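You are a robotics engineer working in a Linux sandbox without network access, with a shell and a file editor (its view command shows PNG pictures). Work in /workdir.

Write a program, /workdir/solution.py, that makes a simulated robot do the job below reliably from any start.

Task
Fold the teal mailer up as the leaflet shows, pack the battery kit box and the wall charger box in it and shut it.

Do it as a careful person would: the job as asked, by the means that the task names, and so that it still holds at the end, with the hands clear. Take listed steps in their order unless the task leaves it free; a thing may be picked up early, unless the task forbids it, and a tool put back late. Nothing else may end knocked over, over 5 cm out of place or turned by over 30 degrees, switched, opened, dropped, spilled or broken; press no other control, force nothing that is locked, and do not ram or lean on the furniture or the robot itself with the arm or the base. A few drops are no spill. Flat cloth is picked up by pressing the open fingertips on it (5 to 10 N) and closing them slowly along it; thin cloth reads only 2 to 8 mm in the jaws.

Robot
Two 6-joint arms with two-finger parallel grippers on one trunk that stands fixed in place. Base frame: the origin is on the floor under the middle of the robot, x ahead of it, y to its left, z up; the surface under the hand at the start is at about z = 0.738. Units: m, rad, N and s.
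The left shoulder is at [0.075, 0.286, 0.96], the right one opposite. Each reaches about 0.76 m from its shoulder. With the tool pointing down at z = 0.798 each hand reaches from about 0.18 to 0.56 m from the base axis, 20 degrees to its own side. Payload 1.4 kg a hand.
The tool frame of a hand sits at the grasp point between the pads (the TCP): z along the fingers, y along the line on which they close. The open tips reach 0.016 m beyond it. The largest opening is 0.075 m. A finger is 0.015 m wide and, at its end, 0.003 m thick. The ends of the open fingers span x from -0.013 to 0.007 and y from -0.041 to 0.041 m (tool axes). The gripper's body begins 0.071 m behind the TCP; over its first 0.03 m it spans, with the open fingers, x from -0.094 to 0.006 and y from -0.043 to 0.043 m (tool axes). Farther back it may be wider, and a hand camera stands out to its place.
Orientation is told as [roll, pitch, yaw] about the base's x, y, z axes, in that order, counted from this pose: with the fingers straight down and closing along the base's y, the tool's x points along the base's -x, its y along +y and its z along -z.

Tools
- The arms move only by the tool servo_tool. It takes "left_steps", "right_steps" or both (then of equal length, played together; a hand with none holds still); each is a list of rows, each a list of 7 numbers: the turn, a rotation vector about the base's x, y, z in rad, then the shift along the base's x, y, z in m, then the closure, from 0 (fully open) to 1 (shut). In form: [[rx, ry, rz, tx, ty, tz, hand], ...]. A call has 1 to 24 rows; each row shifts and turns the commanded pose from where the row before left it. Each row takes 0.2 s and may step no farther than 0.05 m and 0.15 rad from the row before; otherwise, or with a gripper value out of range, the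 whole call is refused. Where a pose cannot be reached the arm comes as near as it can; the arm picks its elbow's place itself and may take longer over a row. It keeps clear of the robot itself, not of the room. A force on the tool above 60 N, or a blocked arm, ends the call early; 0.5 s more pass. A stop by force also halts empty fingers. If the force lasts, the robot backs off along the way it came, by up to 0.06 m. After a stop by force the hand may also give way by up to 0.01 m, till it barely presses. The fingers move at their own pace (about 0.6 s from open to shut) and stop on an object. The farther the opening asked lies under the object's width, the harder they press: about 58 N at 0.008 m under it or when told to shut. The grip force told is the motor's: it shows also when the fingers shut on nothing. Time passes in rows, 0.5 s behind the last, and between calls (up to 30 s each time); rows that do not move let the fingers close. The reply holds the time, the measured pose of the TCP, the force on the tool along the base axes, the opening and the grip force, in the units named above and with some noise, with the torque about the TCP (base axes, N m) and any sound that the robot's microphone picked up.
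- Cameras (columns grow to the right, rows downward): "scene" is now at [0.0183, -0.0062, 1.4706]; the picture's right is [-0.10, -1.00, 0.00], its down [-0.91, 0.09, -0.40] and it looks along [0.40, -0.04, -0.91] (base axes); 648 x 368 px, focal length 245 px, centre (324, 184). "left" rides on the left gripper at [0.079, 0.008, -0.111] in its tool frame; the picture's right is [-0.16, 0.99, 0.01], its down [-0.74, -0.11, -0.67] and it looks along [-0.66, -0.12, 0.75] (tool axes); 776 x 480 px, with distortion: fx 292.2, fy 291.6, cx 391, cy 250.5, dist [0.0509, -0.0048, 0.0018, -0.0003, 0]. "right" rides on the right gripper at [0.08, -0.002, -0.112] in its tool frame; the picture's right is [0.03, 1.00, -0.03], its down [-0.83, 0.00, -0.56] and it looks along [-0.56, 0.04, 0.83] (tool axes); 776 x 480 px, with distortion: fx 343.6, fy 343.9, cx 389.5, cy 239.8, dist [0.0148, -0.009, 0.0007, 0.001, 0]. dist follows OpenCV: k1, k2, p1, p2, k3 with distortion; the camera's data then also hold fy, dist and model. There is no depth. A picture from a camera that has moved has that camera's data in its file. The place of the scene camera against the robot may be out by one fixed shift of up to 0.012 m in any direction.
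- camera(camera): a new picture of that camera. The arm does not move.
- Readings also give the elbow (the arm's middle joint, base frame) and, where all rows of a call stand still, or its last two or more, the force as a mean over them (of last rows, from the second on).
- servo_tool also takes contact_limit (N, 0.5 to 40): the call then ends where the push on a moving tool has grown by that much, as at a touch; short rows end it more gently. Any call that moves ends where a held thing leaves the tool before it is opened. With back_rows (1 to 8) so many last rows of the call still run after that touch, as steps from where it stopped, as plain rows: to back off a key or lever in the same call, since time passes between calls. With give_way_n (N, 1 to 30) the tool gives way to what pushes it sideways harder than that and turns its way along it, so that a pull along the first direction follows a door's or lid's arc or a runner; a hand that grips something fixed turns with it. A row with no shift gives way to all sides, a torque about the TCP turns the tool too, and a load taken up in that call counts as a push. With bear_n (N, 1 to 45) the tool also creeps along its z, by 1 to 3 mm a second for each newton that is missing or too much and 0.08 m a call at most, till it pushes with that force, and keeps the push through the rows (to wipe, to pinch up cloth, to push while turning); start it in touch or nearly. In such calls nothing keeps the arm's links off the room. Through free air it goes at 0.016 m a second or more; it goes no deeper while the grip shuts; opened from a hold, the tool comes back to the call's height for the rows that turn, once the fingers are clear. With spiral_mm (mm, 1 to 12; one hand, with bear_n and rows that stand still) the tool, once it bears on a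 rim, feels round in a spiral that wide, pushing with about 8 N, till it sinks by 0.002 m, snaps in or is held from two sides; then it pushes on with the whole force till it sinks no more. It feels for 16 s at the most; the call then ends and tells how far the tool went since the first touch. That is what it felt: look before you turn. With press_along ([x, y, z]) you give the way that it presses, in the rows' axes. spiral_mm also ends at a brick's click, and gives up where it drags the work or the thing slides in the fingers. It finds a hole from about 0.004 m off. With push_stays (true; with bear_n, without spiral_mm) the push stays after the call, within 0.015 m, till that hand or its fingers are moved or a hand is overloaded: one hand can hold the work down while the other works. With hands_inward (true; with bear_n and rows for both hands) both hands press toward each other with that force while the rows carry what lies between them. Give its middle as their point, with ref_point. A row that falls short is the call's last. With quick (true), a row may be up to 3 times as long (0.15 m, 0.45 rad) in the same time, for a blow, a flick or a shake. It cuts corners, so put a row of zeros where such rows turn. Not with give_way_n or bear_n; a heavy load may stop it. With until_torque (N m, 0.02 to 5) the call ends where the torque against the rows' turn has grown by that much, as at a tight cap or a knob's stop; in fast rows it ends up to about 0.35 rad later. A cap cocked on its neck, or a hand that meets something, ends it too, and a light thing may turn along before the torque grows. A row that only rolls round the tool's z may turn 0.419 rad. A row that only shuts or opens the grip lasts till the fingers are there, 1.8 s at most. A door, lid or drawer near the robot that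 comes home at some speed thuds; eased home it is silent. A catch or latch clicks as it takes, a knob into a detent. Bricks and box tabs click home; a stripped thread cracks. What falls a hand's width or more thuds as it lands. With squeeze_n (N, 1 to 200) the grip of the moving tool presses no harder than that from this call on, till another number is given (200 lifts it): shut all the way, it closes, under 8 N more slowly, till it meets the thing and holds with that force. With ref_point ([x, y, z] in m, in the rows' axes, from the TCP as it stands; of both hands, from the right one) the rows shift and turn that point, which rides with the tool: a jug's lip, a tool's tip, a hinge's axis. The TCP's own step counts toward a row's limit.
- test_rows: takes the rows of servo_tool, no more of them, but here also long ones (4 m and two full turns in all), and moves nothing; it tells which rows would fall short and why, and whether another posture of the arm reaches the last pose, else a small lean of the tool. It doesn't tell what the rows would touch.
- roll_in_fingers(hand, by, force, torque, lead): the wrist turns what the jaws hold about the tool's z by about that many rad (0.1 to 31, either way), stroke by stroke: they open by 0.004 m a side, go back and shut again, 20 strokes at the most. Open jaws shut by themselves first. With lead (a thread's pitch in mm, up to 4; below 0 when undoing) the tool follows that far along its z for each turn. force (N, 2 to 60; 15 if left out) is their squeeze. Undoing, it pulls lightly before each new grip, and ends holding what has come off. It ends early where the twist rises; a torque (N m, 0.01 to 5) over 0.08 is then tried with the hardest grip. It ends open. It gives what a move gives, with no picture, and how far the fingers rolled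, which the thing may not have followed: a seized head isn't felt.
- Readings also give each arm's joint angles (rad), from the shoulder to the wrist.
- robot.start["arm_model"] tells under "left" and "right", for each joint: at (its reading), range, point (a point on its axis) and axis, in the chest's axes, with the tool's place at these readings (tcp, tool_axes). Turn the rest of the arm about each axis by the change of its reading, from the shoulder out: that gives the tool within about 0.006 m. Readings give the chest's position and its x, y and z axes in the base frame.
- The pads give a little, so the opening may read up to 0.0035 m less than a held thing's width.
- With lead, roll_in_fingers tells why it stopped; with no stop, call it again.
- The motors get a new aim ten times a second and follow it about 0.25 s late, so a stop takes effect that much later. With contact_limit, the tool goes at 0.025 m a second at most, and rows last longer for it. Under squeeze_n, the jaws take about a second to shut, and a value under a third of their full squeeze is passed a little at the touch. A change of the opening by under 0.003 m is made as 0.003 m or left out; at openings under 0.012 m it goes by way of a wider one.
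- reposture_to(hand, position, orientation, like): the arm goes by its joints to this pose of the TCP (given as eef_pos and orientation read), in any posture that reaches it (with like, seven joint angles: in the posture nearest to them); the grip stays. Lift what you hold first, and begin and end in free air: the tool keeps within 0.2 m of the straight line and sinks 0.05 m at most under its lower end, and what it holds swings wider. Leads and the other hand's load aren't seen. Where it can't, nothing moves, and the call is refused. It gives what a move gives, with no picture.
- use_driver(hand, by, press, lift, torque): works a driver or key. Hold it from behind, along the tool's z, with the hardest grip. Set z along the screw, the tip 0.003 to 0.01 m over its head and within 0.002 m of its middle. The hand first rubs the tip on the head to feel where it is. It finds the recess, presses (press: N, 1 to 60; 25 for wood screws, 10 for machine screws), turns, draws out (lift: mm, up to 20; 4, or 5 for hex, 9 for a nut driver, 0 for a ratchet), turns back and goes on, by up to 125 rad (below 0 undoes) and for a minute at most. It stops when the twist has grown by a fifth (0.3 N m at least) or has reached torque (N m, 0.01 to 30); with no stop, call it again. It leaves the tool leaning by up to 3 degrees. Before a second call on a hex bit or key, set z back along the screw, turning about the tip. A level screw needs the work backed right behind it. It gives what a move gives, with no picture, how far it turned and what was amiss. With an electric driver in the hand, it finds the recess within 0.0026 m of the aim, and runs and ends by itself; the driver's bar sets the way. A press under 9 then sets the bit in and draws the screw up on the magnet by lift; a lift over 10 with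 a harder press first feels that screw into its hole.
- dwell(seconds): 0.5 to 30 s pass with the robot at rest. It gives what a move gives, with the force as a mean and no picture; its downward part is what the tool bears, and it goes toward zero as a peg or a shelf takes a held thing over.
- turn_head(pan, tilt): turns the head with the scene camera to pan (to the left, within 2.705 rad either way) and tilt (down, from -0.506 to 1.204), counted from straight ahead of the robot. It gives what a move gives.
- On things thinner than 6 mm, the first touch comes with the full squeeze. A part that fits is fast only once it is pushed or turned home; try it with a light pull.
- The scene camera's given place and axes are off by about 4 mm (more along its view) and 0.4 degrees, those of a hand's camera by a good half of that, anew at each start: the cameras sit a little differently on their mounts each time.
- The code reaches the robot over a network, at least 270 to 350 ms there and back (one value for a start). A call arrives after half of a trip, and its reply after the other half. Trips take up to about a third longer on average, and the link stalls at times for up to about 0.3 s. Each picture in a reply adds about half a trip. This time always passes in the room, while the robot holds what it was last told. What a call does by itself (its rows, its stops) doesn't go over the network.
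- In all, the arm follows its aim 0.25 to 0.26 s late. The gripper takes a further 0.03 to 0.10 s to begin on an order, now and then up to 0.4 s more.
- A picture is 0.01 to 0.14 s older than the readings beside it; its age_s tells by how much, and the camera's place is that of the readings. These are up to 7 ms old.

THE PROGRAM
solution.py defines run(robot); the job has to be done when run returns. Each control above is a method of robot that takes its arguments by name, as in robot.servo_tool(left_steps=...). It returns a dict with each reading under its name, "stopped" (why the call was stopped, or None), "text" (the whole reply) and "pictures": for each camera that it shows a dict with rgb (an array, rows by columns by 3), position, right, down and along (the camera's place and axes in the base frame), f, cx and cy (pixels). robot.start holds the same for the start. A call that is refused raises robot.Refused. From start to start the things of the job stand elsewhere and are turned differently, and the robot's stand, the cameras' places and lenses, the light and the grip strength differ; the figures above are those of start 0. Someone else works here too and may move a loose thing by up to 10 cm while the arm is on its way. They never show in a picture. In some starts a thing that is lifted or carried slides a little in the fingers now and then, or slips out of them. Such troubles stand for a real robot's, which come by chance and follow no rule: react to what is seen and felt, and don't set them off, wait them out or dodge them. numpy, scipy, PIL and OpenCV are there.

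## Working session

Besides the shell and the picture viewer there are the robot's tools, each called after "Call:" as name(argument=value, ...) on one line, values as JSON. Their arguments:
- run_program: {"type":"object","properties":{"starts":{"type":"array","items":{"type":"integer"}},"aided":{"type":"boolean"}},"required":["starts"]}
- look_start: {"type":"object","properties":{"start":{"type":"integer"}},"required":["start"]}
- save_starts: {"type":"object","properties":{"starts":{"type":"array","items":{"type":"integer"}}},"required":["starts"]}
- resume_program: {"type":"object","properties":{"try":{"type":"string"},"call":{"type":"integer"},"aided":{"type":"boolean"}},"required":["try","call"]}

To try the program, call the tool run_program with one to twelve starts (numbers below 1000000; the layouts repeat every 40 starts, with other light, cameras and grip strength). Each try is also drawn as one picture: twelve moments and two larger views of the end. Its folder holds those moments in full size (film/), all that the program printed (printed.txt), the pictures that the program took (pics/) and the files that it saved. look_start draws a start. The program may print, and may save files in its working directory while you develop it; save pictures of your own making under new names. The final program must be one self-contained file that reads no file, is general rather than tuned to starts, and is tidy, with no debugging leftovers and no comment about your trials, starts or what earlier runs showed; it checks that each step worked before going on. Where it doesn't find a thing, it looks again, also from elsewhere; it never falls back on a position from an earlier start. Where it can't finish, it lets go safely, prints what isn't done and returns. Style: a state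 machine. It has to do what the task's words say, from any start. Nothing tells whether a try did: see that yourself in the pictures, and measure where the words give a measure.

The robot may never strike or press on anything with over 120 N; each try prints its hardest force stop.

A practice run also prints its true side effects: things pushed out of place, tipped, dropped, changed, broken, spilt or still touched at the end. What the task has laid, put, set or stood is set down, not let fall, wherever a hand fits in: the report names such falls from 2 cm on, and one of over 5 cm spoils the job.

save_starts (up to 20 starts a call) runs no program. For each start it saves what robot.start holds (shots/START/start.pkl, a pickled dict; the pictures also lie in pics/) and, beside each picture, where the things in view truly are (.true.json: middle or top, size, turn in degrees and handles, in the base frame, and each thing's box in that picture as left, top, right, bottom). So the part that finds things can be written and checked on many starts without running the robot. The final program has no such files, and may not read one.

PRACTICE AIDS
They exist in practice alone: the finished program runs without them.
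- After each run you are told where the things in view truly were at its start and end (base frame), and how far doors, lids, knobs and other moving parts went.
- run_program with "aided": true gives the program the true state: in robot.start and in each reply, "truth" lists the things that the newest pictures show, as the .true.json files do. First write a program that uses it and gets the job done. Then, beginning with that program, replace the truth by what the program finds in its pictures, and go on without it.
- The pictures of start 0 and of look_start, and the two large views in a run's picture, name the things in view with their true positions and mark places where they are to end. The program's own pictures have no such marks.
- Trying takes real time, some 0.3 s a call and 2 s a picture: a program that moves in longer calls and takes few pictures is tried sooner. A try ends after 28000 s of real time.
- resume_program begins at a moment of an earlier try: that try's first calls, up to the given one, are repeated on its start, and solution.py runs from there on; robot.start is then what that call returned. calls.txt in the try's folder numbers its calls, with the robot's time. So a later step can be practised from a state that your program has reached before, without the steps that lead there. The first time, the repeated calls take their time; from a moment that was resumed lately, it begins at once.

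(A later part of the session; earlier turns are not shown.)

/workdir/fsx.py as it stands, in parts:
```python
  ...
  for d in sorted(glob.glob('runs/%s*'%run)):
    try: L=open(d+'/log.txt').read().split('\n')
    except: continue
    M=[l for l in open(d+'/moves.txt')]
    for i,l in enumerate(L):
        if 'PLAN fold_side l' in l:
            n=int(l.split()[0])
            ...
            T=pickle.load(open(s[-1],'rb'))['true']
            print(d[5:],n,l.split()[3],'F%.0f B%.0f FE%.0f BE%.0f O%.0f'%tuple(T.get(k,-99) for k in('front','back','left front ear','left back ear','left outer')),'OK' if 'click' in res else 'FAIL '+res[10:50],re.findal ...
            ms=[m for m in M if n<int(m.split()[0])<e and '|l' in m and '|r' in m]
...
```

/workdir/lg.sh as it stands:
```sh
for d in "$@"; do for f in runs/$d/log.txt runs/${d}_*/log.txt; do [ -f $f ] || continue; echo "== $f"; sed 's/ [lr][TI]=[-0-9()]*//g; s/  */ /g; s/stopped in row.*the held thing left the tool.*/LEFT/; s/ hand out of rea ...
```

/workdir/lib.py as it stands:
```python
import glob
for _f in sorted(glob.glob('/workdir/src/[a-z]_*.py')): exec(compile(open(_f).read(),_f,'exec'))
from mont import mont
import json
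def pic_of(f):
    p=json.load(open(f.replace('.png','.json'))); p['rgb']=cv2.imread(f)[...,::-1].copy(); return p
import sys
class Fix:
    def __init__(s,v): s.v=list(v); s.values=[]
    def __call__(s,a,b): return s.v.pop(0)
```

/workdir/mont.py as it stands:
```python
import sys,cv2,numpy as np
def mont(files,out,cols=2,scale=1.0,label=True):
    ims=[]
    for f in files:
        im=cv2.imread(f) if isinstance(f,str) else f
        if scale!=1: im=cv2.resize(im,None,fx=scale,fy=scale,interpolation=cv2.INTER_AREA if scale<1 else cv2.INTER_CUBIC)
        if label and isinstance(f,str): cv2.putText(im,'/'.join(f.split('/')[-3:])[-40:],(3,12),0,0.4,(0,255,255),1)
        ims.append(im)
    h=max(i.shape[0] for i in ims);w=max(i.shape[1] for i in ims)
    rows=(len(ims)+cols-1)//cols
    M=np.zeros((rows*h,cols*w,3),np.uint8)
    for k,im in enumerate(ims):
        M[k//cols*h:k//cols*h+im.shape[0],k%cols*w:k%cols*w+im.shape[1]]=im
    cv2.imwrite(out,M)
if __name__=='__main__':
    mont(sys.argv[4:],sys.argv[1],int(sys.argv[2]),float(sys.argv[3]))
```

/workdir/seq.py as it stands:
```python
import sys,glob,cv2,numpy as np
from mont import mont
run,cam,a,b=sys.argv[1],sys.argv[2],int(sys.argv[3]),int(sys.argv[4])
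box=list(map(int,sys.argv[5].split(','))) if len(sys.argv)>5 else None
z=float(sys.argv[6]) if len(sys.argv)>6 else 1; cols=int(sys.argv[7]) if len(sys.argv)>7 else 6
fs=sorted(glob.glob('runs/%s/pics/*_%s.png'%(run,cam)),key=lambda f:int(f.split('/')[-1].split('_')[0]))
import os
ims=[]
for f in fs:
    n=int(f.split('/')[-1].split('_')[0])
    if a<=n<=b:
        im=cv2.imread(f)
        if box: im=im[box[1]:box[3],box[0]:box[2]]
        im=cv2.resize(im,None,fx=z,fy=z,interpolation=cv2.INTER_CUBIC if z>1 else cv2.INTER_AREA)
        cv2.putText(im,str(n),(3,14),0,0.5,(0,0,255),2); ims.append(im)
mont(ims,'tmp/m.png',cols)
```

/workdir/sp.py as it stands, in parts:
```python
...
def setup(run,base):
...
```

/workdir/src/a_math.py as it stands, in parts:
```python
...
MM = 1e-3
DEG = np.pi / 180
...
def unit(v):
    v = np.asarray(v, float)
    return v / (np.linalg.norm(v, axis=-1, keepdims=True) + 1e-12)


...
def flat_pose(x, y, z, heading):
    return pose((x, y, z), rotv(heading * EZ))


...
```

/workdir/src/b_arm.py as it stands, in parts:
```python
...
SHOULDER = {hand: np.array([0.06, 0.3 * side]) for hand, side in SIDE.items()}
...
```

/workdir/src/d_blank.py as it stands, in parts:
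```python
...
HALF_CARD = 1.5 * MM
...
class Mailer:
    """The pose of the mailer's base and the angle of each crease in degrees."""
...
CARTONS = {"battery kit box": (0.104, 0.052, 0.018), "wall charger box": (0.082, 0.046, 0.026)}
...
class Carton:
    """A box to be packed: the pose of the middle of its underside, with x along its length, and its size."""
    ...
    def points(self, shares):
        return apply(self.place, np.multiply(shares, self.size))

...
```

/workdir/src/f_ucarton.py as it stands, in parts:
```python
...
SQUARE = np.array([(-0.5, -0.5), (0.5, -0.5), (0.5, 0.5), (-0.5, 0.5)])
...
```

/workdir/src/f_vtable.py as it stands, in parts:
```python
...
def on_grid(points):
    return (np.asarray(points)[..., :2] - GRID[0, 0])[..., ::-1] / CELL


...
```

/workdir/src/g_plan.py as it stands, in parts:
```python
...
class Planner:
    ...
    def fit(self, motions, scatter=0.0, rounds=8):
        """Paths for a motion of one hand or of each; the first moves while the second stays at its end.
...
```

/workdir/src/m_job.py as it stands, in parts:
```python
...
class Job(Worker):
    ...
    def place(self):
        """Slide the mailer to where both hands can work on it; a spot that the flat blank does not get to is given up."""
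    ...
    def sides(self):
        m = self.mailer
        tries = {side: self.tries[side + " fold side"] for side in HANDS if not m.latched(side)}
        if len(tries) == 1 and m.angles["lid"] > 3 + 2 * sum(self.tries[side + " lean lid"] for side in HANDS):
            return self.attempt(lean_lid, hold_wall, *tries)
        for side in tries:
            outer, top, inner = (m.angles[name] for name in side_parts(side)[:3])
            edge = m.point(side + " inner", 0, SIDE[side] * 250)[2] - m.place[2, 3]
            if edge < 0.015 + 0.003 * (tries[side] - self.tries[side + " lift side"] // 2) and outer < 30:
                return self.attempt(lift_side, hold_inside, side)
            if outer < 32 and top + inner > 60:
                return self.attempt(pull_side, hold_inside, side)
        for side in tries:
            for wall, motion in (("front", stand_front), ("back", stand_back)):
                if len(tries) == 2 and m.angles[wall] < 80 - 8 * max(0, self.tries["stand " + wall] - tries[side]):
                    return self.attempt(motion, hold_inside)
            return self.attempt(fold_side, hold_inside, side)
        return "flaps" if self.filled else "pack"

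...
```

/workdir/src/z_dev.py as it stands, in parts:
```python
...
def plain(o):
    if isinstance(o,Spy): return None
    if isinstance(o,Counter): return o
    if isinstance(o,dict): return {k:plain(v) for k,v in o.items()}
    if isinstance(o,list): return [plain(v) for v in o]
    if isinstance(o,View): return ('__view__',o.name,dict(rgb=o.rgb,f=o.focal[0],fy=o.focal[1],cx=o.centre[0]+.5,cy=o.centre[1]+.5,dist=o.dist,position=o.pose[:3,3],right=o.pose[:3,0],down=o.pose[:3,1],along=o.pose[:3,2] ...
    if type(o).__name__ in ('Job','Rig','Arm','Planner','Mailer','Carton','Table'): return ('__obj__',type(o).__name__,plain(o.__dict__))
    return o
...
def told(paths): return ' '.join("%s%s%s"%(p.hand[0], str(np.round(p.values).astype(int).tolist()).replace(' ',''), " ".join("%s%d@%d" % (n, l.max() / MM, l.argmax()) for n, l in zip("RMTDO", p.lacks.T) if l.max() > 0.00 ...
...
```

```bash
cd /workdir; cat > fsy.py <<'E'
from lib import *
for d in sorted(glob.glob('runs/1[5-9]*')+glob.glob('runs/200*')):
    try: L=open(d+'/log.txt').read().split('\n'); M=[l for l in open(d+'/moves.txt')]
    except: continue
    if L[0].startswith('resumed'): continue
    for i,l in enumerate(L):
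        if 'PLAN fold_side' in l:
            n=int(l.split()[0]); h=l.split()[3][0]
            try: m=ck(d[5:],n).mailer
            except Exception as e: break
            ms=[x for x in M if n<int(x.split()[0])<n+25 and re.search(r'\|%s [^|]*,-3 w'%h,x)]
            if not ms: break
            a=ms[0].split('|'+h)[1].split(); s='left' if h=='l' else 'right'
            A=m.angles
            print(d[5:].replace('_start','.'),h,fm(m.place[:2,3]),'%.0f'%(m.heading/DEG),'F%.0f B%.0f lid%.0f FE%.0f BE%.0f'%(A['front'],A['back'],A['lid'],A[s+' front ear'],A[s+' back ear']),l.split()[3].split(']')[0][2:],a[1],a[4],'sb' if any('stand_back' in x for x in L[i-4:i]) else '')
            break
E
time python3 fsy.py
```

```text
161.32 l 428,131 2 F84 B85 lid0 FE83 BE82 10,15,33,50 e-1.0,0.2,0.0 w8.5 sb
161.34 l 414,181 -1 F84 B87 lid-1 FE84 BE89 14,16,33,57 e-7.6,-1.3,-4.3 w8.4 sb
161.38 l 412,67 1 F84 B90 lid13 FE84 BE78 4,17,36,57 e2.8,1.8,8.1 w8.3 sb
161.54 l 412,150 0 F84 B87 lid10 FE91 BE81 8,16,34,57 e3.6,1.2,9.9 w9.7 sb
161.80 l 411,63 -1 F85 B89 lid7 FE84 BE82 8,14,35,56 e-1.3,1.3,-0.8 w8.7 sb
161.81 l 416,132 -1 F84 B87 lid-0 FE84 BE86 12,13,34,57 e-6.6,0.3,-1.9 w8.3 sb
161.90 l 418,150 2 F84 B86 lid1 FE84 BE79 9,13,34,57 e2.1,-2.6,10.7 w17.9 sb
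161.98 l 430,169 1 F84 B84 lid3 FE84 BE81 14,15,34,56 e-2.0,-0.2,0.1 w8.1 sb
162.102 l 432,182 0 F84 B84 lid11 FE84 BE81 14,19,34,57 e37.9,-19.1,32.4 w20.0 sb
162.82 l 425,58 -2 F84 B84 lid-0 FE84 BE77 6,13,35,57 e22.5,-22.6,31.7 w32.2 sb
162.83 l 431,107 -2 F84 B84 lid7 FE84 BE78 8,13,34,57 e7.5,-2.6,12.4 w15.0 sb
162.84 l 430,157 -1 F83 B86 lid5 FE91 BE87 12,17,34,57 e-2.6,1.2,-2.4 w8.7 sb
162.85 l 425,124 -0 F84 B86 lid6 FE84 BE81 12,14,34,57 e2.0,1.3,0.8 w8.5 sb
162.86 l 429,113 -4 F84 B86 lid1 FE84 BE82 11,15,34,57 e0.9,0.5,0.6 w8.6 sb
162.87 l 428,68 -5 F84 B85 lid12 FE90 BE81 9,15,34,57 e4.9,-0.1,2.2 w8.6 sb
162.88 l 426,87 -5 F84 B85 lid7 FE84 BE79 8,13,34,57 e-1.6,0.2,7.0 w8.3 sb
162.89 l 434,105 -1 F83 B84 lid8 FE84 BE79 18,16,33,57 e8.6,-4.9,15.8 w16.1 sb
180.114 l 419,178 0 F84 B86 lid11 FE84 BE81 8,17,34,57 e9.1,0.0,3.6 w8.3 sb
180.124 l 420,149 -1 F84 B84 lid0 FE85 BE80 14,18,34,57 e3.6,-0.7,4.8 w8.3 sb
180.139 l 423,86 1 F84 B63 lid4 FE85 BE80 12,13,34,57 e13.3,-28.0,54.3 w23.9 sb
180.91 l 426,68 -0 F84 B87 lid0 FE84 BE84 12,13,34,48 e-1.5,0.4,-0.9 w8.9 sb
180.92 l 413,181 1 F83 B84 lid-1 FE85 BE79 19,15,33,53 e13.4,-6.3,17.6 w20.5 sb
180.93 l 431,76 -0 F84 B85 lid-0 FE84 BE83 11,14,34,57 e-4.3,0.5,-2.3 w8.3 sb
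180.95 l 436,67 -4 F83 B81 lid-0 FE84 BE82 12,15,34,56 e-3.8,0.0,-1.1 w8.4 sb
180.96 l 417,123 -5 F83 B85 lid8 FE84 BE78 5,16,35,57 e5.8,0.1,5.7 w8.3 sb
180.97 l 426,106 -3 F84 B85 lid10 FE82 BE83 8,14,34,57 e-4.1,-0.8,-2.1 w8.6 sb
186.140 l 414,64 -5 F87 B88 lid11 FE84 BE82 5,16,35,57 e4.2,-7.5,24.0 w29.7 sb
186.141 l 432,80 4 F84 B84 lid0 FE85 BE79 15,14,34,57 e2.1,0.5,7.4 w8.5 sb
186.144 l 430,84 0 F86 B85 lid0 FE84 BE83 12,14,34,57 e1.9,0.4,-0.1 w8.8 sb
186.145 l 424,71 1 F85 B84 lid1 FE84 BE85 6,15,33,47 e-1.7,0.4,-0.4 w8.4 sb
186.146 l 420,60 4 F84 B84 lid0 FE84 BE83 12,14,34,57 e-5.6,1.6,-2.6 w8.6 sb
186.147 l 426,95 -0 F84 B81 lid1 FE84 BE81 17,13,34,57 e14.8,-5.2,8.1 w8.6 sb
186.148 l 429,75 -1 F85 B83 lid0 FE84 BE78 5,14,35,49 e9.4,-6.3,20.3 w21.7 sb
186.149 l 425,75 2 F84 B84 lid1 FE83 BE79 8,14,34,57 e5.1,0.2,7.8 w8.3 sb
186.150 l 420,75 1 F84 B80 lid-0 FE84 BE77 5,14,35,57 e-3.6,-12.4,28.7 w40.0 sb
186.151 l 419,93 0 F84 B82 lid12 FE85 BE81 9,16,34,57 e4.1,-1.2,9.4 w8.4 sb
186.153 l 415,140 -2 F84 B84 lid1 FE85 BE79 18,13,33,49 e3.2,-0.7,5.3 w8.1 sb
195.120 l 421,84 -0 F84 B79 lid3 FE85 BE79 5,17,34,53 e7.9,-16.4,29.1 w38.6 sb
195.121 l 413,116 -1 F84 B86 lid1 FE84 BE82 10,14,33,57 e0.6,0.5,-2.2 w8.4 sb
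195.130 l 426,146 -4 F83 B88 lid1 FE84 BE84 13,18,33,57 e-6.7,-0.1,-2.9 w8.8 sb
195.134 l 432,162 0 F84 B83 lid12 FE85 BE78 5,14,35,57 e5.1,-1.3,8.4 w8.3 sb
195.142 l 428,157 -3 F84 B79 lid1 FE84 BE81 12,17,34,55 e8.6,-8.8,21.9 w30.3 sb
195.152 l 421,77 2 F84 B83 lid-1 FE85 BE78 6,13,35,57 e14.2,-16.4,22.3 w32.3 sb
195.154 l 432,168 -1 F83 B82 lid0 FE85 BE85 12,17,34,57 e-0.1,0.8,3.1 w8.7 sb
195.155 l 427,108 -0 F84 B82 lid2 FE84 BE77 5,13,35,47 e21.3,-18.2,32.5 w38.1 sb
195.156 l 419,32 3 F84 B85 lid1 FE84 BE79 7,13,34,47 e3.6,-1.0,13.0 w14.1 sb
195.157 l 438,74 0 F84 B80 lid11 FE85 BE81 17,13,33,57 e19.0,-15.7,25.3 w30.4 sb
195.158 l 433,86 -2 F84 B80 lid1 FE84 BE79 5,15,35,57 e24.2,-18.1,26.1 w28.1 sb
195.159 l 422,114 -5 F84 B87 lid14 FE90 BE87 4,15,36,57 e-5.5,-0.0,-0.8 w8.4 sb
200.160 l 424,70 1 F84 B81 lid0 FE85 BE80 12,17,34,57 e6.4,-4.4,18.7 w22.0 sb
200.161 l 425,117 -2 F85 B87 lid9 FE87 BE85 8,14,34,57 e8.3,0.2,4.6 w8.7 sb
200.162 l 426,59 -0 F84 B79 lid11 FE84 BE77 6,13,35,58 e16.2,-23.5,31.9 w41.3 sb
200.163 l 426,72 1 F85 B82 lid-0 FE84 BE81 12,14,34,57 e7.0,-4.6,17.1 w23.8 sb
200.164 l 431,159 0 F84 B82 lid3 FE85 BE81 12,17,34,55 e3.3,-6.6,14.2 w22.7 sb
200.165 l 414,104 1 F84 B83 lid0 FE84 BE78 6,14,35,57 e19.7,-14.5,24.3 w33.1 sb
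200.166 l 429,112 -2 F85 B81 lid1 FE84 BE80 17,13,33,57 e-2.2,-6.8,17.2 w28.8 sb
200.167 l 431,145 -2 F83 B80 lid-0 FE83 BE78 6,15,35,57 e11.1,-17.1,31.4 w36.0 sb
200.168 l 426,131 -0 F84 B83 lid3 FE85 BE79 6,14,35,57 e6.5,-7.5,17.2 w24.9 sb
200.169 l 418,91 1 F84 B85 lid1 FE84 BE85 12,13,34,57 e7.2,-0.2,0.2 w9.0 sb
200.170 l 409,149 -0 F85 B83 lid2 FE85 BE79 5,13,35,56 e8.0,-6.8,15.5 w23.0 sb
200.171 l 416,65 -1 F85 B80 lid1 FE84 BE79 18,13,33,48 e6.9,-10.0,23.2 w32.7 sb
real	0m0.867s
user	0m0.481s
sys	0m0.094s
```

```bash
cd /workdir; for d in runs/161_* runs/162_* runs/180_* runs/186_* runs/195_* runs/200_*; do echo "$(basename $d | sed 's/_start/./') $(sh lg.sh $(basename $d) | grep 'PLAN crease_back \|PLAN stand_back' | head -3 | sed 's/.*PLAN \(.\)[a-z_]* \(.\)\[\([^]]*\)\][^>]*> 0\.[0-9]*/\1\2[\3]/; s/^c\(.\)\[[^]]*\]/c\1/' | tr '\n' ' ')"; done; for r in 161_start32 180_start93 186_start146 195_start158; do echo $r; grep -A4 "^def stand_back" runs/$r/solution.py | tail -4; grep -A7 "^def crease_back(" runs/$r/solution.py | grep -v '"""'; done
```

```text
161.32 cr B=78 cr B=83 sl[192,132,3,21,66] B=85 
161.34 cr B=88 lBE=-33 rBE=-33 sl[172,137,22,31,43] B=89 
161.38 cr B=75 lid=13 cr B=85 lid=20(15) lBE=-2(-12) rBE=-3(-12) sl[194,129,8,15,68] B=90 
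161.54 cr B=79 lid=9 cr B=85 rBE=-1(-8) sr[179,132,21,15,61] B=87 lFE=91(84) 
161.80 cr B=70 lid=8 lBE=-2(-8) cr B=88 lBE=-16 rBE=-16 sl[174,136,35,34,45] B=89 
161.81 cr B=78 lBE=-1(-11) rBE=-1(-11) cr B=84 lBE=-3(-12) rBE=-2(-12) sl[181,128,18,33,61] B=87 
161.90 cr B=75 rBE=-0(-7) cr B=85 lBE=-11 rBE=-2(-10) sl[191,132,10,30,64] B=86 
161.98 cl B=70 lid=3 lBE=-12 rBE=-12 cr B=83 sl[178,135,-12,29,77] B=84 
162.102 cr @441,172/-0.3 B=82 lid=13 cr sl[171,137,18,35,50] B=84 
162.82 cr @425,56/-1.3 B=82 lBE=-8 rBE=-3(-8) sr[177,132,28,25,50] B=84 
162.83 cr B=82 lid=8 cr sl[216,131,8,32,64] B=84 
162.84 cr B=81 lid=6 cr sr[197,130,16,18,64] B=86 lFE=91(85) 
162.85 cr B=73 lid=6 cr B=84 sr[214,121,-2,4,58] B=86 
162.86 cr B=80 lBE=-1(-8) cr sr[195,129,12,10,68] B=86 
162.87 cr B=82 lid=11 cr sr[195,126,13,9,66] B=85 
162.88 cl B=81 lid=7 cr 394 PLAN stand_back r[195,126,15,9,66] l[-6,38,16,34,3] 
162.89 cr B=82 lid=7 cr sr[195,125,12,10,63] B=84 
162.99 cr B=81 lid=9 cr @438,78/0.4 B=58 rW=39 cr B=84 rW=44 
180.114 cr B=82 lid=13 cr sl[174,136,24,33,45] B=88 
180.124 cr B=83 lBE=-10 rBE=-3(-10) sl[189,134,-1,23,62] B=84 
180.139 cr B=80 lid=10 cr B=56 lid=5 rW=36 cl B=88 lid=9 lBE=-8 
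180.91 cr B=81 cr B=57 rW=27 cl B=86 
180.92 cr B=81 cr sl[171,137,21,34,46] B=84 lFE=85 
180.93 cr B=82 rBE=-1(-8) cr sr[188,134,12,12,54] B=85 
180.94 cr @415,158/-3.0 B=80 cr @409,157/-4.6 cr @426,158/-2.9 B=81 
180.95 cr B=79 cr @417,71/-2.9 cr @421,70/-1.6 
180.96 cr B=81 lid=10 cr sl[175,136,11,33,58] B=86 
180.97 cr B=79 lid=9 cr B=84 sr[195,126,14,9,67] B=85 
186.140 cr B=77 lid=12 lBE=-3 cr B=89 rBE=-11 sr[192,127,-4,1,62] B=88 
186.141 cl B=82 lBE=-2(-9) rBE=-1(-9) sr[174,136,13,21,51] B=84 
186.143 
186.144 cr B=83 lBE=-11 rBE=-1(-11) sl[171,134,32,34,47] B=85 
186.145 cr B=81 lBE=-1(-10) rBE=-1(-10) sr[192,126,10,19,67] B=84 
186.146 cl B=83 lBE=-3(-11) rBE=-10 sl[191,134,12,17,57] B=84 
186.147 cr @418,88/-1.8 B=80 sr[194,126,9,11,66] B=81 
186.148 cr B=81 lBE=-1(-8) rBE=-1(-8) sr[186,134,1,8,59] B=83 
186.149 cr B=83 lBE=-10 rBE=-10 sr[195,129,12,18,58] B=84 
186.150 cl B=78 lBE=-2(-8) rBE=-1(-8) sr[195,130,9,14,67] B=80 
186.151 cr B=82 lid=12 sl[192,133,4,22,64] B=82 
186.153 cr B=83 lBE=-9 rBE=-2(-9) sr[195,129,6,4,60] B=84 
195.120 cr B=77 lid=5 sr[175,134,10,16,59] B=79 
195.121 cr B=84 lBE=-13 rBE=-15 sr[195,130,11,13,67] B=86 
195.130 cr B=78 lBE=-11 rBE=-2(-12) cl B=86 rBE=-9(-13) sl[184,136,-11,17,69] B=88 
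195.134 cr B=84 lid=9 sl[218,134,-7,19,65] B=83 
195.142 cr B=77 rBE=-1(-8) sr[193,130,12,14,65] B=79 
195.152 cl B=81 lBE=-1(-8) rBE=-1(-8) sr[195,130,3,19,66] B=83 
195.154 cr B=81 sr[174,135,26,28,52] B=69 sl[192,133,-3,22,69] B=82 
195.155 cr B=80 lid=6 rBE=-1(-7) sl[173,137,22,34,43] B=82 sl[217,131,12,21,48] B=82 
195.156 cl B=82 lBE=1(-10) rBE=1(-11) sl[198,130,6,18,68] B=85 
195.157 cr B=79 lid=13 sr[193,127,7,15,65] B=80 sl[177,134,16,22,52] 
195.158 cr B=80 sr[194,129,9,14,69] B=80 sl[191,136,7,17,51] 
195.159 cr B=77 lid=10(13) cr B=85 lBE=-1(-7) sr[192,128,15,11,66] B=87 
200.160 cl B=80 lBE=-13 rBE=-1(-12) sr[193,131,7,16,67] B=81 
200.161 cr B=71 lid=9 rBE=0(-6) cr B=84 lid=13(9) lBE=-2(-12) rBE=-0(-12) sl[194,132,-6,19,71] B=87 
200.162 cr B=78 lid=11 sl[184,135,12,22,56] B=79 sl[182,134,19,29,51] 
200.163 cr B=80 lBE=-1(-9) rBE=0(-9) sl[190,136,14,28,49] B=82 
200.164 cr B=80 lid=6 sl[179,134,-8,20,66] B=82 
200.165 cl B=81 lBE=-10 rBE=-2(-10) sr[195,125,8,12,66] B=83 
200.166 cr B=79 lBE=-1(-9) rBE=-2(-9) sl[187,136,-12,11,61] B=81 
200.167 cr B=78 sr[195,129,13,17,68] B=80 sr[178,126,1,3,65] B=80 
200.168 cr B=81 lid=4 lBE=-4 rBE=-3(-6) sr[216,125,17,24,49] B=83 
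200.169 cr B=73 lBE=-2(-9) rBE=-1(-9) cr B=84 lBE=-11 rBE=-6(-11) sr[195,130,10,19,65] B=85 
200.170 cr B=80 lid=5 rBE=-2(-8) sl[210,136,9,33,50] B=83 
200.171 cr B=79 rBE=-1(-8) sr[192,131,7,8,64] B=80 
161_start32
    spot = pick(195, 25), pick(125, 12), pick(12, 30), pick(10, 25), pick(62, 20)
    return push_over(m, "back", hand + " wing", [(0, *spot)], 93, 0.1, hand, (0, 60),
                     {"lid": lambda a: 2, hand + " wing": lambda a: 2}, 87)

def crease_back(m, pick, hand, goal=150):
    first = pick(186, 6), pick(120, 6)
    knots = ((44, *first, pick(12, 30), pick(18, 25), pick(66, 12)), (85, *first, pick(18, 30), pick(12, 25), pick(62, 20)),
             (128, pick(132, 2), pick(82, 4), pick(15, 40), pick(0, 25), pick(40, 25)))
    return push_over(m, "back", "lid", knots, goal, 0.36, hand, (0, 60),
                     {"lid": lambda a: 4, hand + " wing": lambda a: 2, hand + " back ear": lambda a: 0})

180_start93
    spot = pick(195, 25), pick(125, 12), pick(12, 30), pick(10, 25), pick(62, 20)
    return push_over(m, "back", hand + " wing", [(0, *spot)], 93, 0.1, hand, (0, 60),
                     {"lid": lambda a: 2, hand + " wing": lambda a: 2}, 87)

def crease_back(m, pick, hand, goal=150):
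    first = pick(186, 6), pick(120, 6)
    knots = ((44, *first, pick(12, 30), pick(18, 25), pick(66, 12)), (85, *first, pick(18, 30), pick(12, 25), pick(62, 20)),
             (128, pick(132, 2), pick(82, 4), pick(15, 40), pick(0, 25), pick(40, 25)))
    return push_over(m, "back", "lid", knots, goal, 0.36, hand, (0, 60),
                     {"lid": lambda a: 4, hand + " wing": lambda a: 2, hand + " back ear": lambda a: 0})

186_start146
    spot = pick(195, 25), pick(125, 12), pick(12, 30), pick(10, 25), pick(62, 20)
    return push_over(m, "back", hand + " wing", [(0, *spot)], 93, 0.1, hand, (0, 60, 18),
                     {"lid": lambda a: 2, hand + " wing": lambda a: 2}, 87)

def crease_back(m, pick, hand, goal=150):
    first = pick(186, 6), pick(120, 6)
    knots = ((44, *first, pick(12, 30), pick(18, 25), pick(66, 12)), (85, *first, pick(18, 30), pick(12, 25), pick(62, 20)),
             (128, pick(132, 2), pick(82, 4), pick(15, 40), pick(0, 25), pick(40, 25)))
    return push_over(m, "back", "lid", knots, goal, 0.36, hand, (0, 60, np.clip(m.angles["back"] - 38, 0, 20)),
                     {"lid": lambda a: 4, hand + " wing": lambda a: 2, hand + " back ear": lambda a: 0})

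195_start158
    spot = pick(195, 25), pick(125, 12), pick(12, 30), pick(10, 25), pick(62, 20)
    return push_over(m, "back", hand + " wing", [(0, *spot)], 93, 0.1, hand, (0, 60, 18),
                     {"lid": lambda a: 2, hand + " wing": lambda a: 2}, 87)

def crease_back(m, pick, hand, goal=150):
    first = pick(186, 6), pick(120, 6)
    knots = ((44, *first, pick(12, 30), pick(18, 25), pick(66, 12)), (85, *first, pick(18, 30), pick(12, 25), pick(62, 20)),
             (128, pick(132, 2), pick(82, 4), pick(15, 40), pick(0, 25), pick(40, 25)))
    return push_over(m, "back", "lid", knots, goal, 0.36, hand, (0, 60, np.clip(m.angles["back"] - 38, 0, 20)),
                     {"lid": lambda a: 4, hand + " wing": lambda a: 2, hand + " back ear": lambda a: 0})
```

```bash
cd /workdir; python3 seq.py 206_start205 scene 175 600 200,110,420,260 1.1 7; cp tmp/m.png tmp/m2.png; python3 seq.py 206_start203 scene 640 900 200,110,500,280 0.9 6
```

```text
(no output)
```

View /workdir/tmp/m2.png

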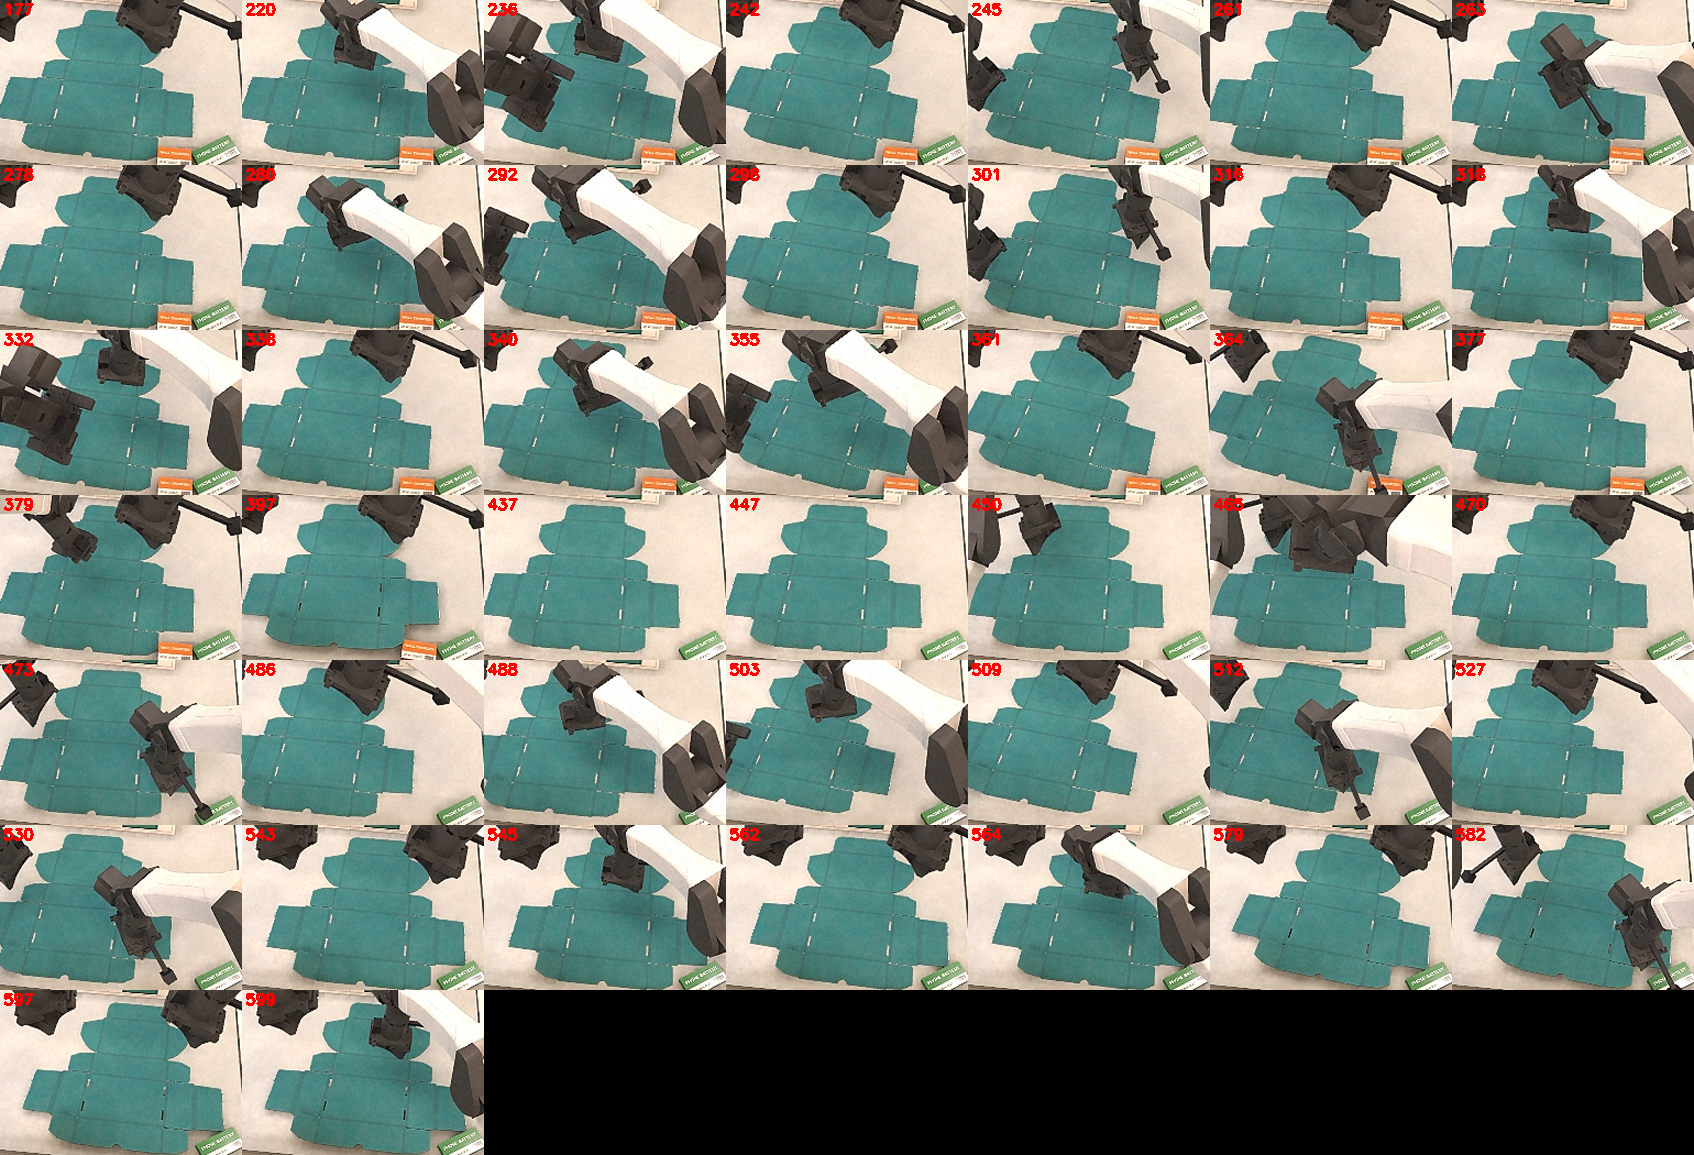

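View /workdir/tmp/m.png

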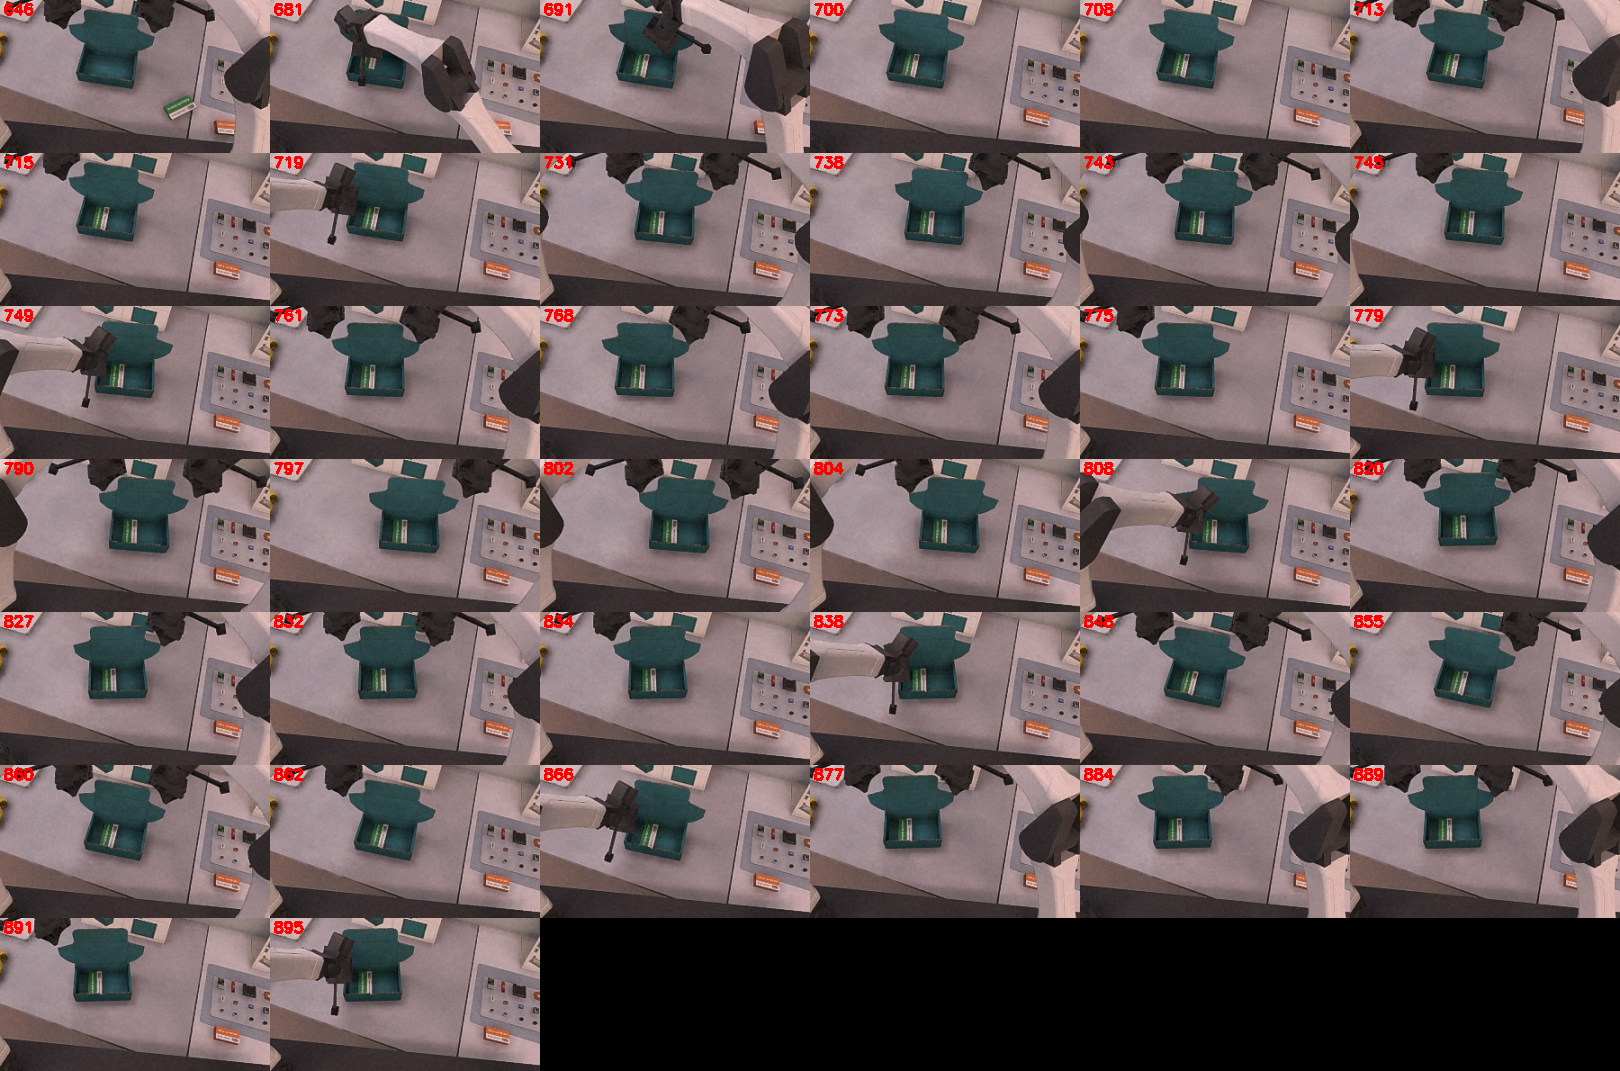

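```bash
cd /workdir; ls runs/206_start203/pics | grep png | awk -F_ '$1>=685 && $1<=770' | tr '\n' ' '; python3 seq.py 206_start203 right 690 770 0,0,776,480 0.42 5; cp tmp/m.png tmp/m2.png; python3 seq.py 206_start203 scene 0 260 100,60,600,300 0.8 4
```

```text
691_scene.png 692_right.png 694_right.png 700_scene.png 701_right.png 706_left.png 707_right.png 708_scene.png 711_left.png 712_right.png 713_scene.png 715_scene.png 716_right.png 719_scene.png 729_left.png 730_right.png 731_scene.png 736_left.png 737_right.png 738_scene.png 741_left.png 742_right.png 743_scene.png 745_scene.png 746_right.png 749_scene.png 759_left.png 760_right.png 761_scene.png 766_left.png 767_right.png 768_scene.png 
```

View /workdir/tmp/m2.png

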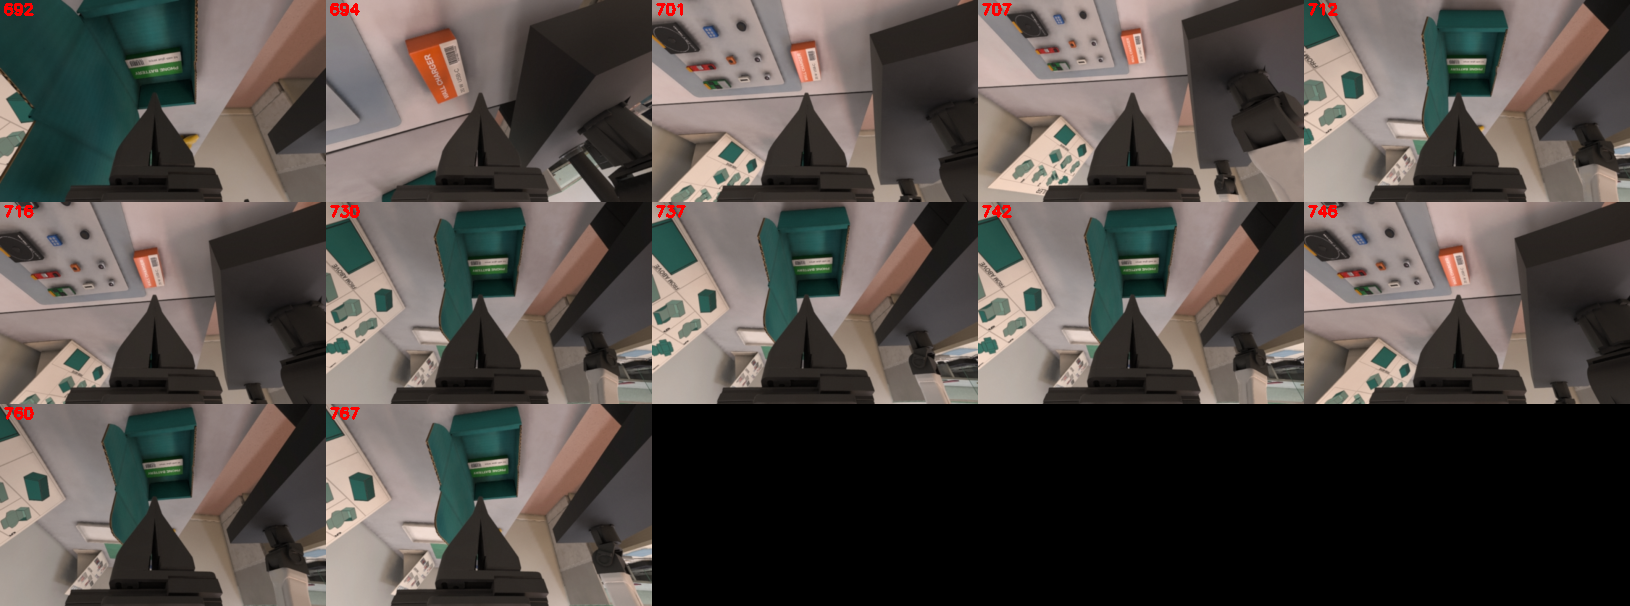

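```bash
cd /workdir; cat > t3.py <<'E'
from sp import *
j=setup('206_start203','200_start164')
print([(c.name,fm(c.place[:2,3]),round(c.heading/DEG)) for c in j.cartons],fm(j.mailer.place[:2,3]),j.mailer.heading/DEG)
pickle.dump((0,plain(j)),open('tmp/j203.pkl','wb'))
T=j.table
im=np.dstack([(T.plain>0.001)*255,(T.rim>0)*160,(T.things<0)*255]).astype(np.uint8)
flat=j.mailer
m=ck('200_start164',530).mailer; j.mailer=Mailer(flat_pose(.42,.07,T.z+HALF_CARD,0),m.angles)
n='wall charger box'; j.things.pop('battery kit box')
for x,y,h in ((.24,-.38,90),(.235,-.38,85),(.276,-.378,80),(.276,-.378,90),(.276,-.378,60),(.276,-.378,30),(.276,-.378,0),(.276,-.378,-45),(.276,-.3,80),(.276,-.25,80)):
    c=j.things[n]=Carton(n,flat_pose(x,y,T.z,h*DEG),np.array(CARTONS[n]))
    cv2.polylines(im,[on_grid(c.points([(*s,0) for s in SQUARE])).astype(np.int32)],True,(0,0,0)) if h==90 else 0
    for pk in (False,True):
      for end in map(c.facing,(c.heading,c.heading+np.pi)):
        p,l,_=j.planner.fit({'right':partial(shift_carton,j.mailer,end.place,pk,end)})
        print(x,y,round(end.heading/DEG),pk,'%.2f'%(end.place[:2,0]@unit(c.place[:2,3]-SHOULDER['right'])),'%.0f'%(l/MM),told(p))
cv2.imwrite('tmp/m.png',cv2.resize(im[::-1,::-1],None,fx=3,fy=3,interpolation=cv2.INTER_NEAREST))
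E
time python3 t3.py
```

```text
[('battery kit box', '322,-163', -21), ('wall charger box', '500,-220', -33)] 421,118 -41.361388965055795
0.24 -0.38 90 False -0.41 12 r[6]R3@2 D12@2
0.24 -0.38 -90 False 0.41 13 r[4]D12@2
0.24 -0.38 90 True -0.41 17 r[26]R16@2 D12@2
0.24 -0.38 -90 True 0.41 12 r[39]R6@2 D11@2
0.235 -0.38 85 False -0.33 12 r[-25]R3@2 D11@2
0.235 -0.38 -95 False 0.33 17 r[43]R4@2 D17@2 O3@2
0.235 -0.38 85 True -0.33 26 r[26]R13@2 D26@2
0.235 -0.38 -95 True 0.33 18 r[40]R4@2 D18@2
0.276 -0.378 80 False -0.17 21 r[15]O21@2
0.276 -0.378 -100 False 0.17 21 r[15]O20@2
0.276 -0.378 80 True -0.17 21 r[27]R3@2 O21@2
0.276 -0.378 -100 True 0.17 20 r[33]O20@2
0.276 -0.378 90 False -0.34 22 r[10]O22@2
0.276 -0.378 -90 False 0.34 21 r[15]O21@2
0.276 -0.378 90 True -0.34 23 r[26]R11@2 O22@2
0.276 -0.378 -90 True 0.34 20 r[33]O19@2
0.276 -0.378 60 False 0.18 19 r[39]O19@2
0.276 -0.378 -120 False -0.18 22 r[15]O21@2
0.276 -0.378 60 True 0.18 19 r[33]O19@2
0.276 -0.378 -120 True -0.18 22 r[27]O22@2
0.276 -0.378 30 False 0.64 15 r[6]O14@2
0.276 -0.378 -150 False -0.64 15 r[7]R14@0 D7@2 O14@2
0.276 -0.378 30 True 0.64 52 r[40]R9@2 D52@0 O12@2
0.276 -0.378 -150 True -0.64 27 r[26]R26@0 O15@2
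0.276 -0.378 0 False 0.94 1 r[-2]
0.276 -0.378 180 False -0.94 39 r[-5]R38@0 D9@2
0.276 -0.378 0 True 0.94 126 r[33]R15@2 D125@1
0.276 -0.378 180 True -0.94 48 r[27]R48@0
0.276 -0.378 -45 False 0.91 6 r[5]O6@2
0.276 -0.378 135 False -0.91 38 r[3]R37@2 D13@2
0.276 -0.378 -45 True 0.91 51 r[26]R9@2 D50@2
0.276 -0.378 135 True -0.91 46 r[27]R46@2 O6@2
0.276 -0.3 80 False 0.17 0 r[1]
0.276 -0.3 -100 False -0.17 0 r[15]
0.276 -0.3 80 True 0.17 3 r[29]
0.276 -0.3 -100 True -0.17 2 r[26]
0.276 -0.25 80 False 0.39 1 r[15]
0.276 -0.25 -100 False -0.39 1 r[9]
0.276 -0.25 80 True 0.39 2 r[29]
0.276 -0.25 -100 True -0.39 13 r[26]R13@2
real	0m4.851s
user	0m5.267s
sys	0m0.044s
```

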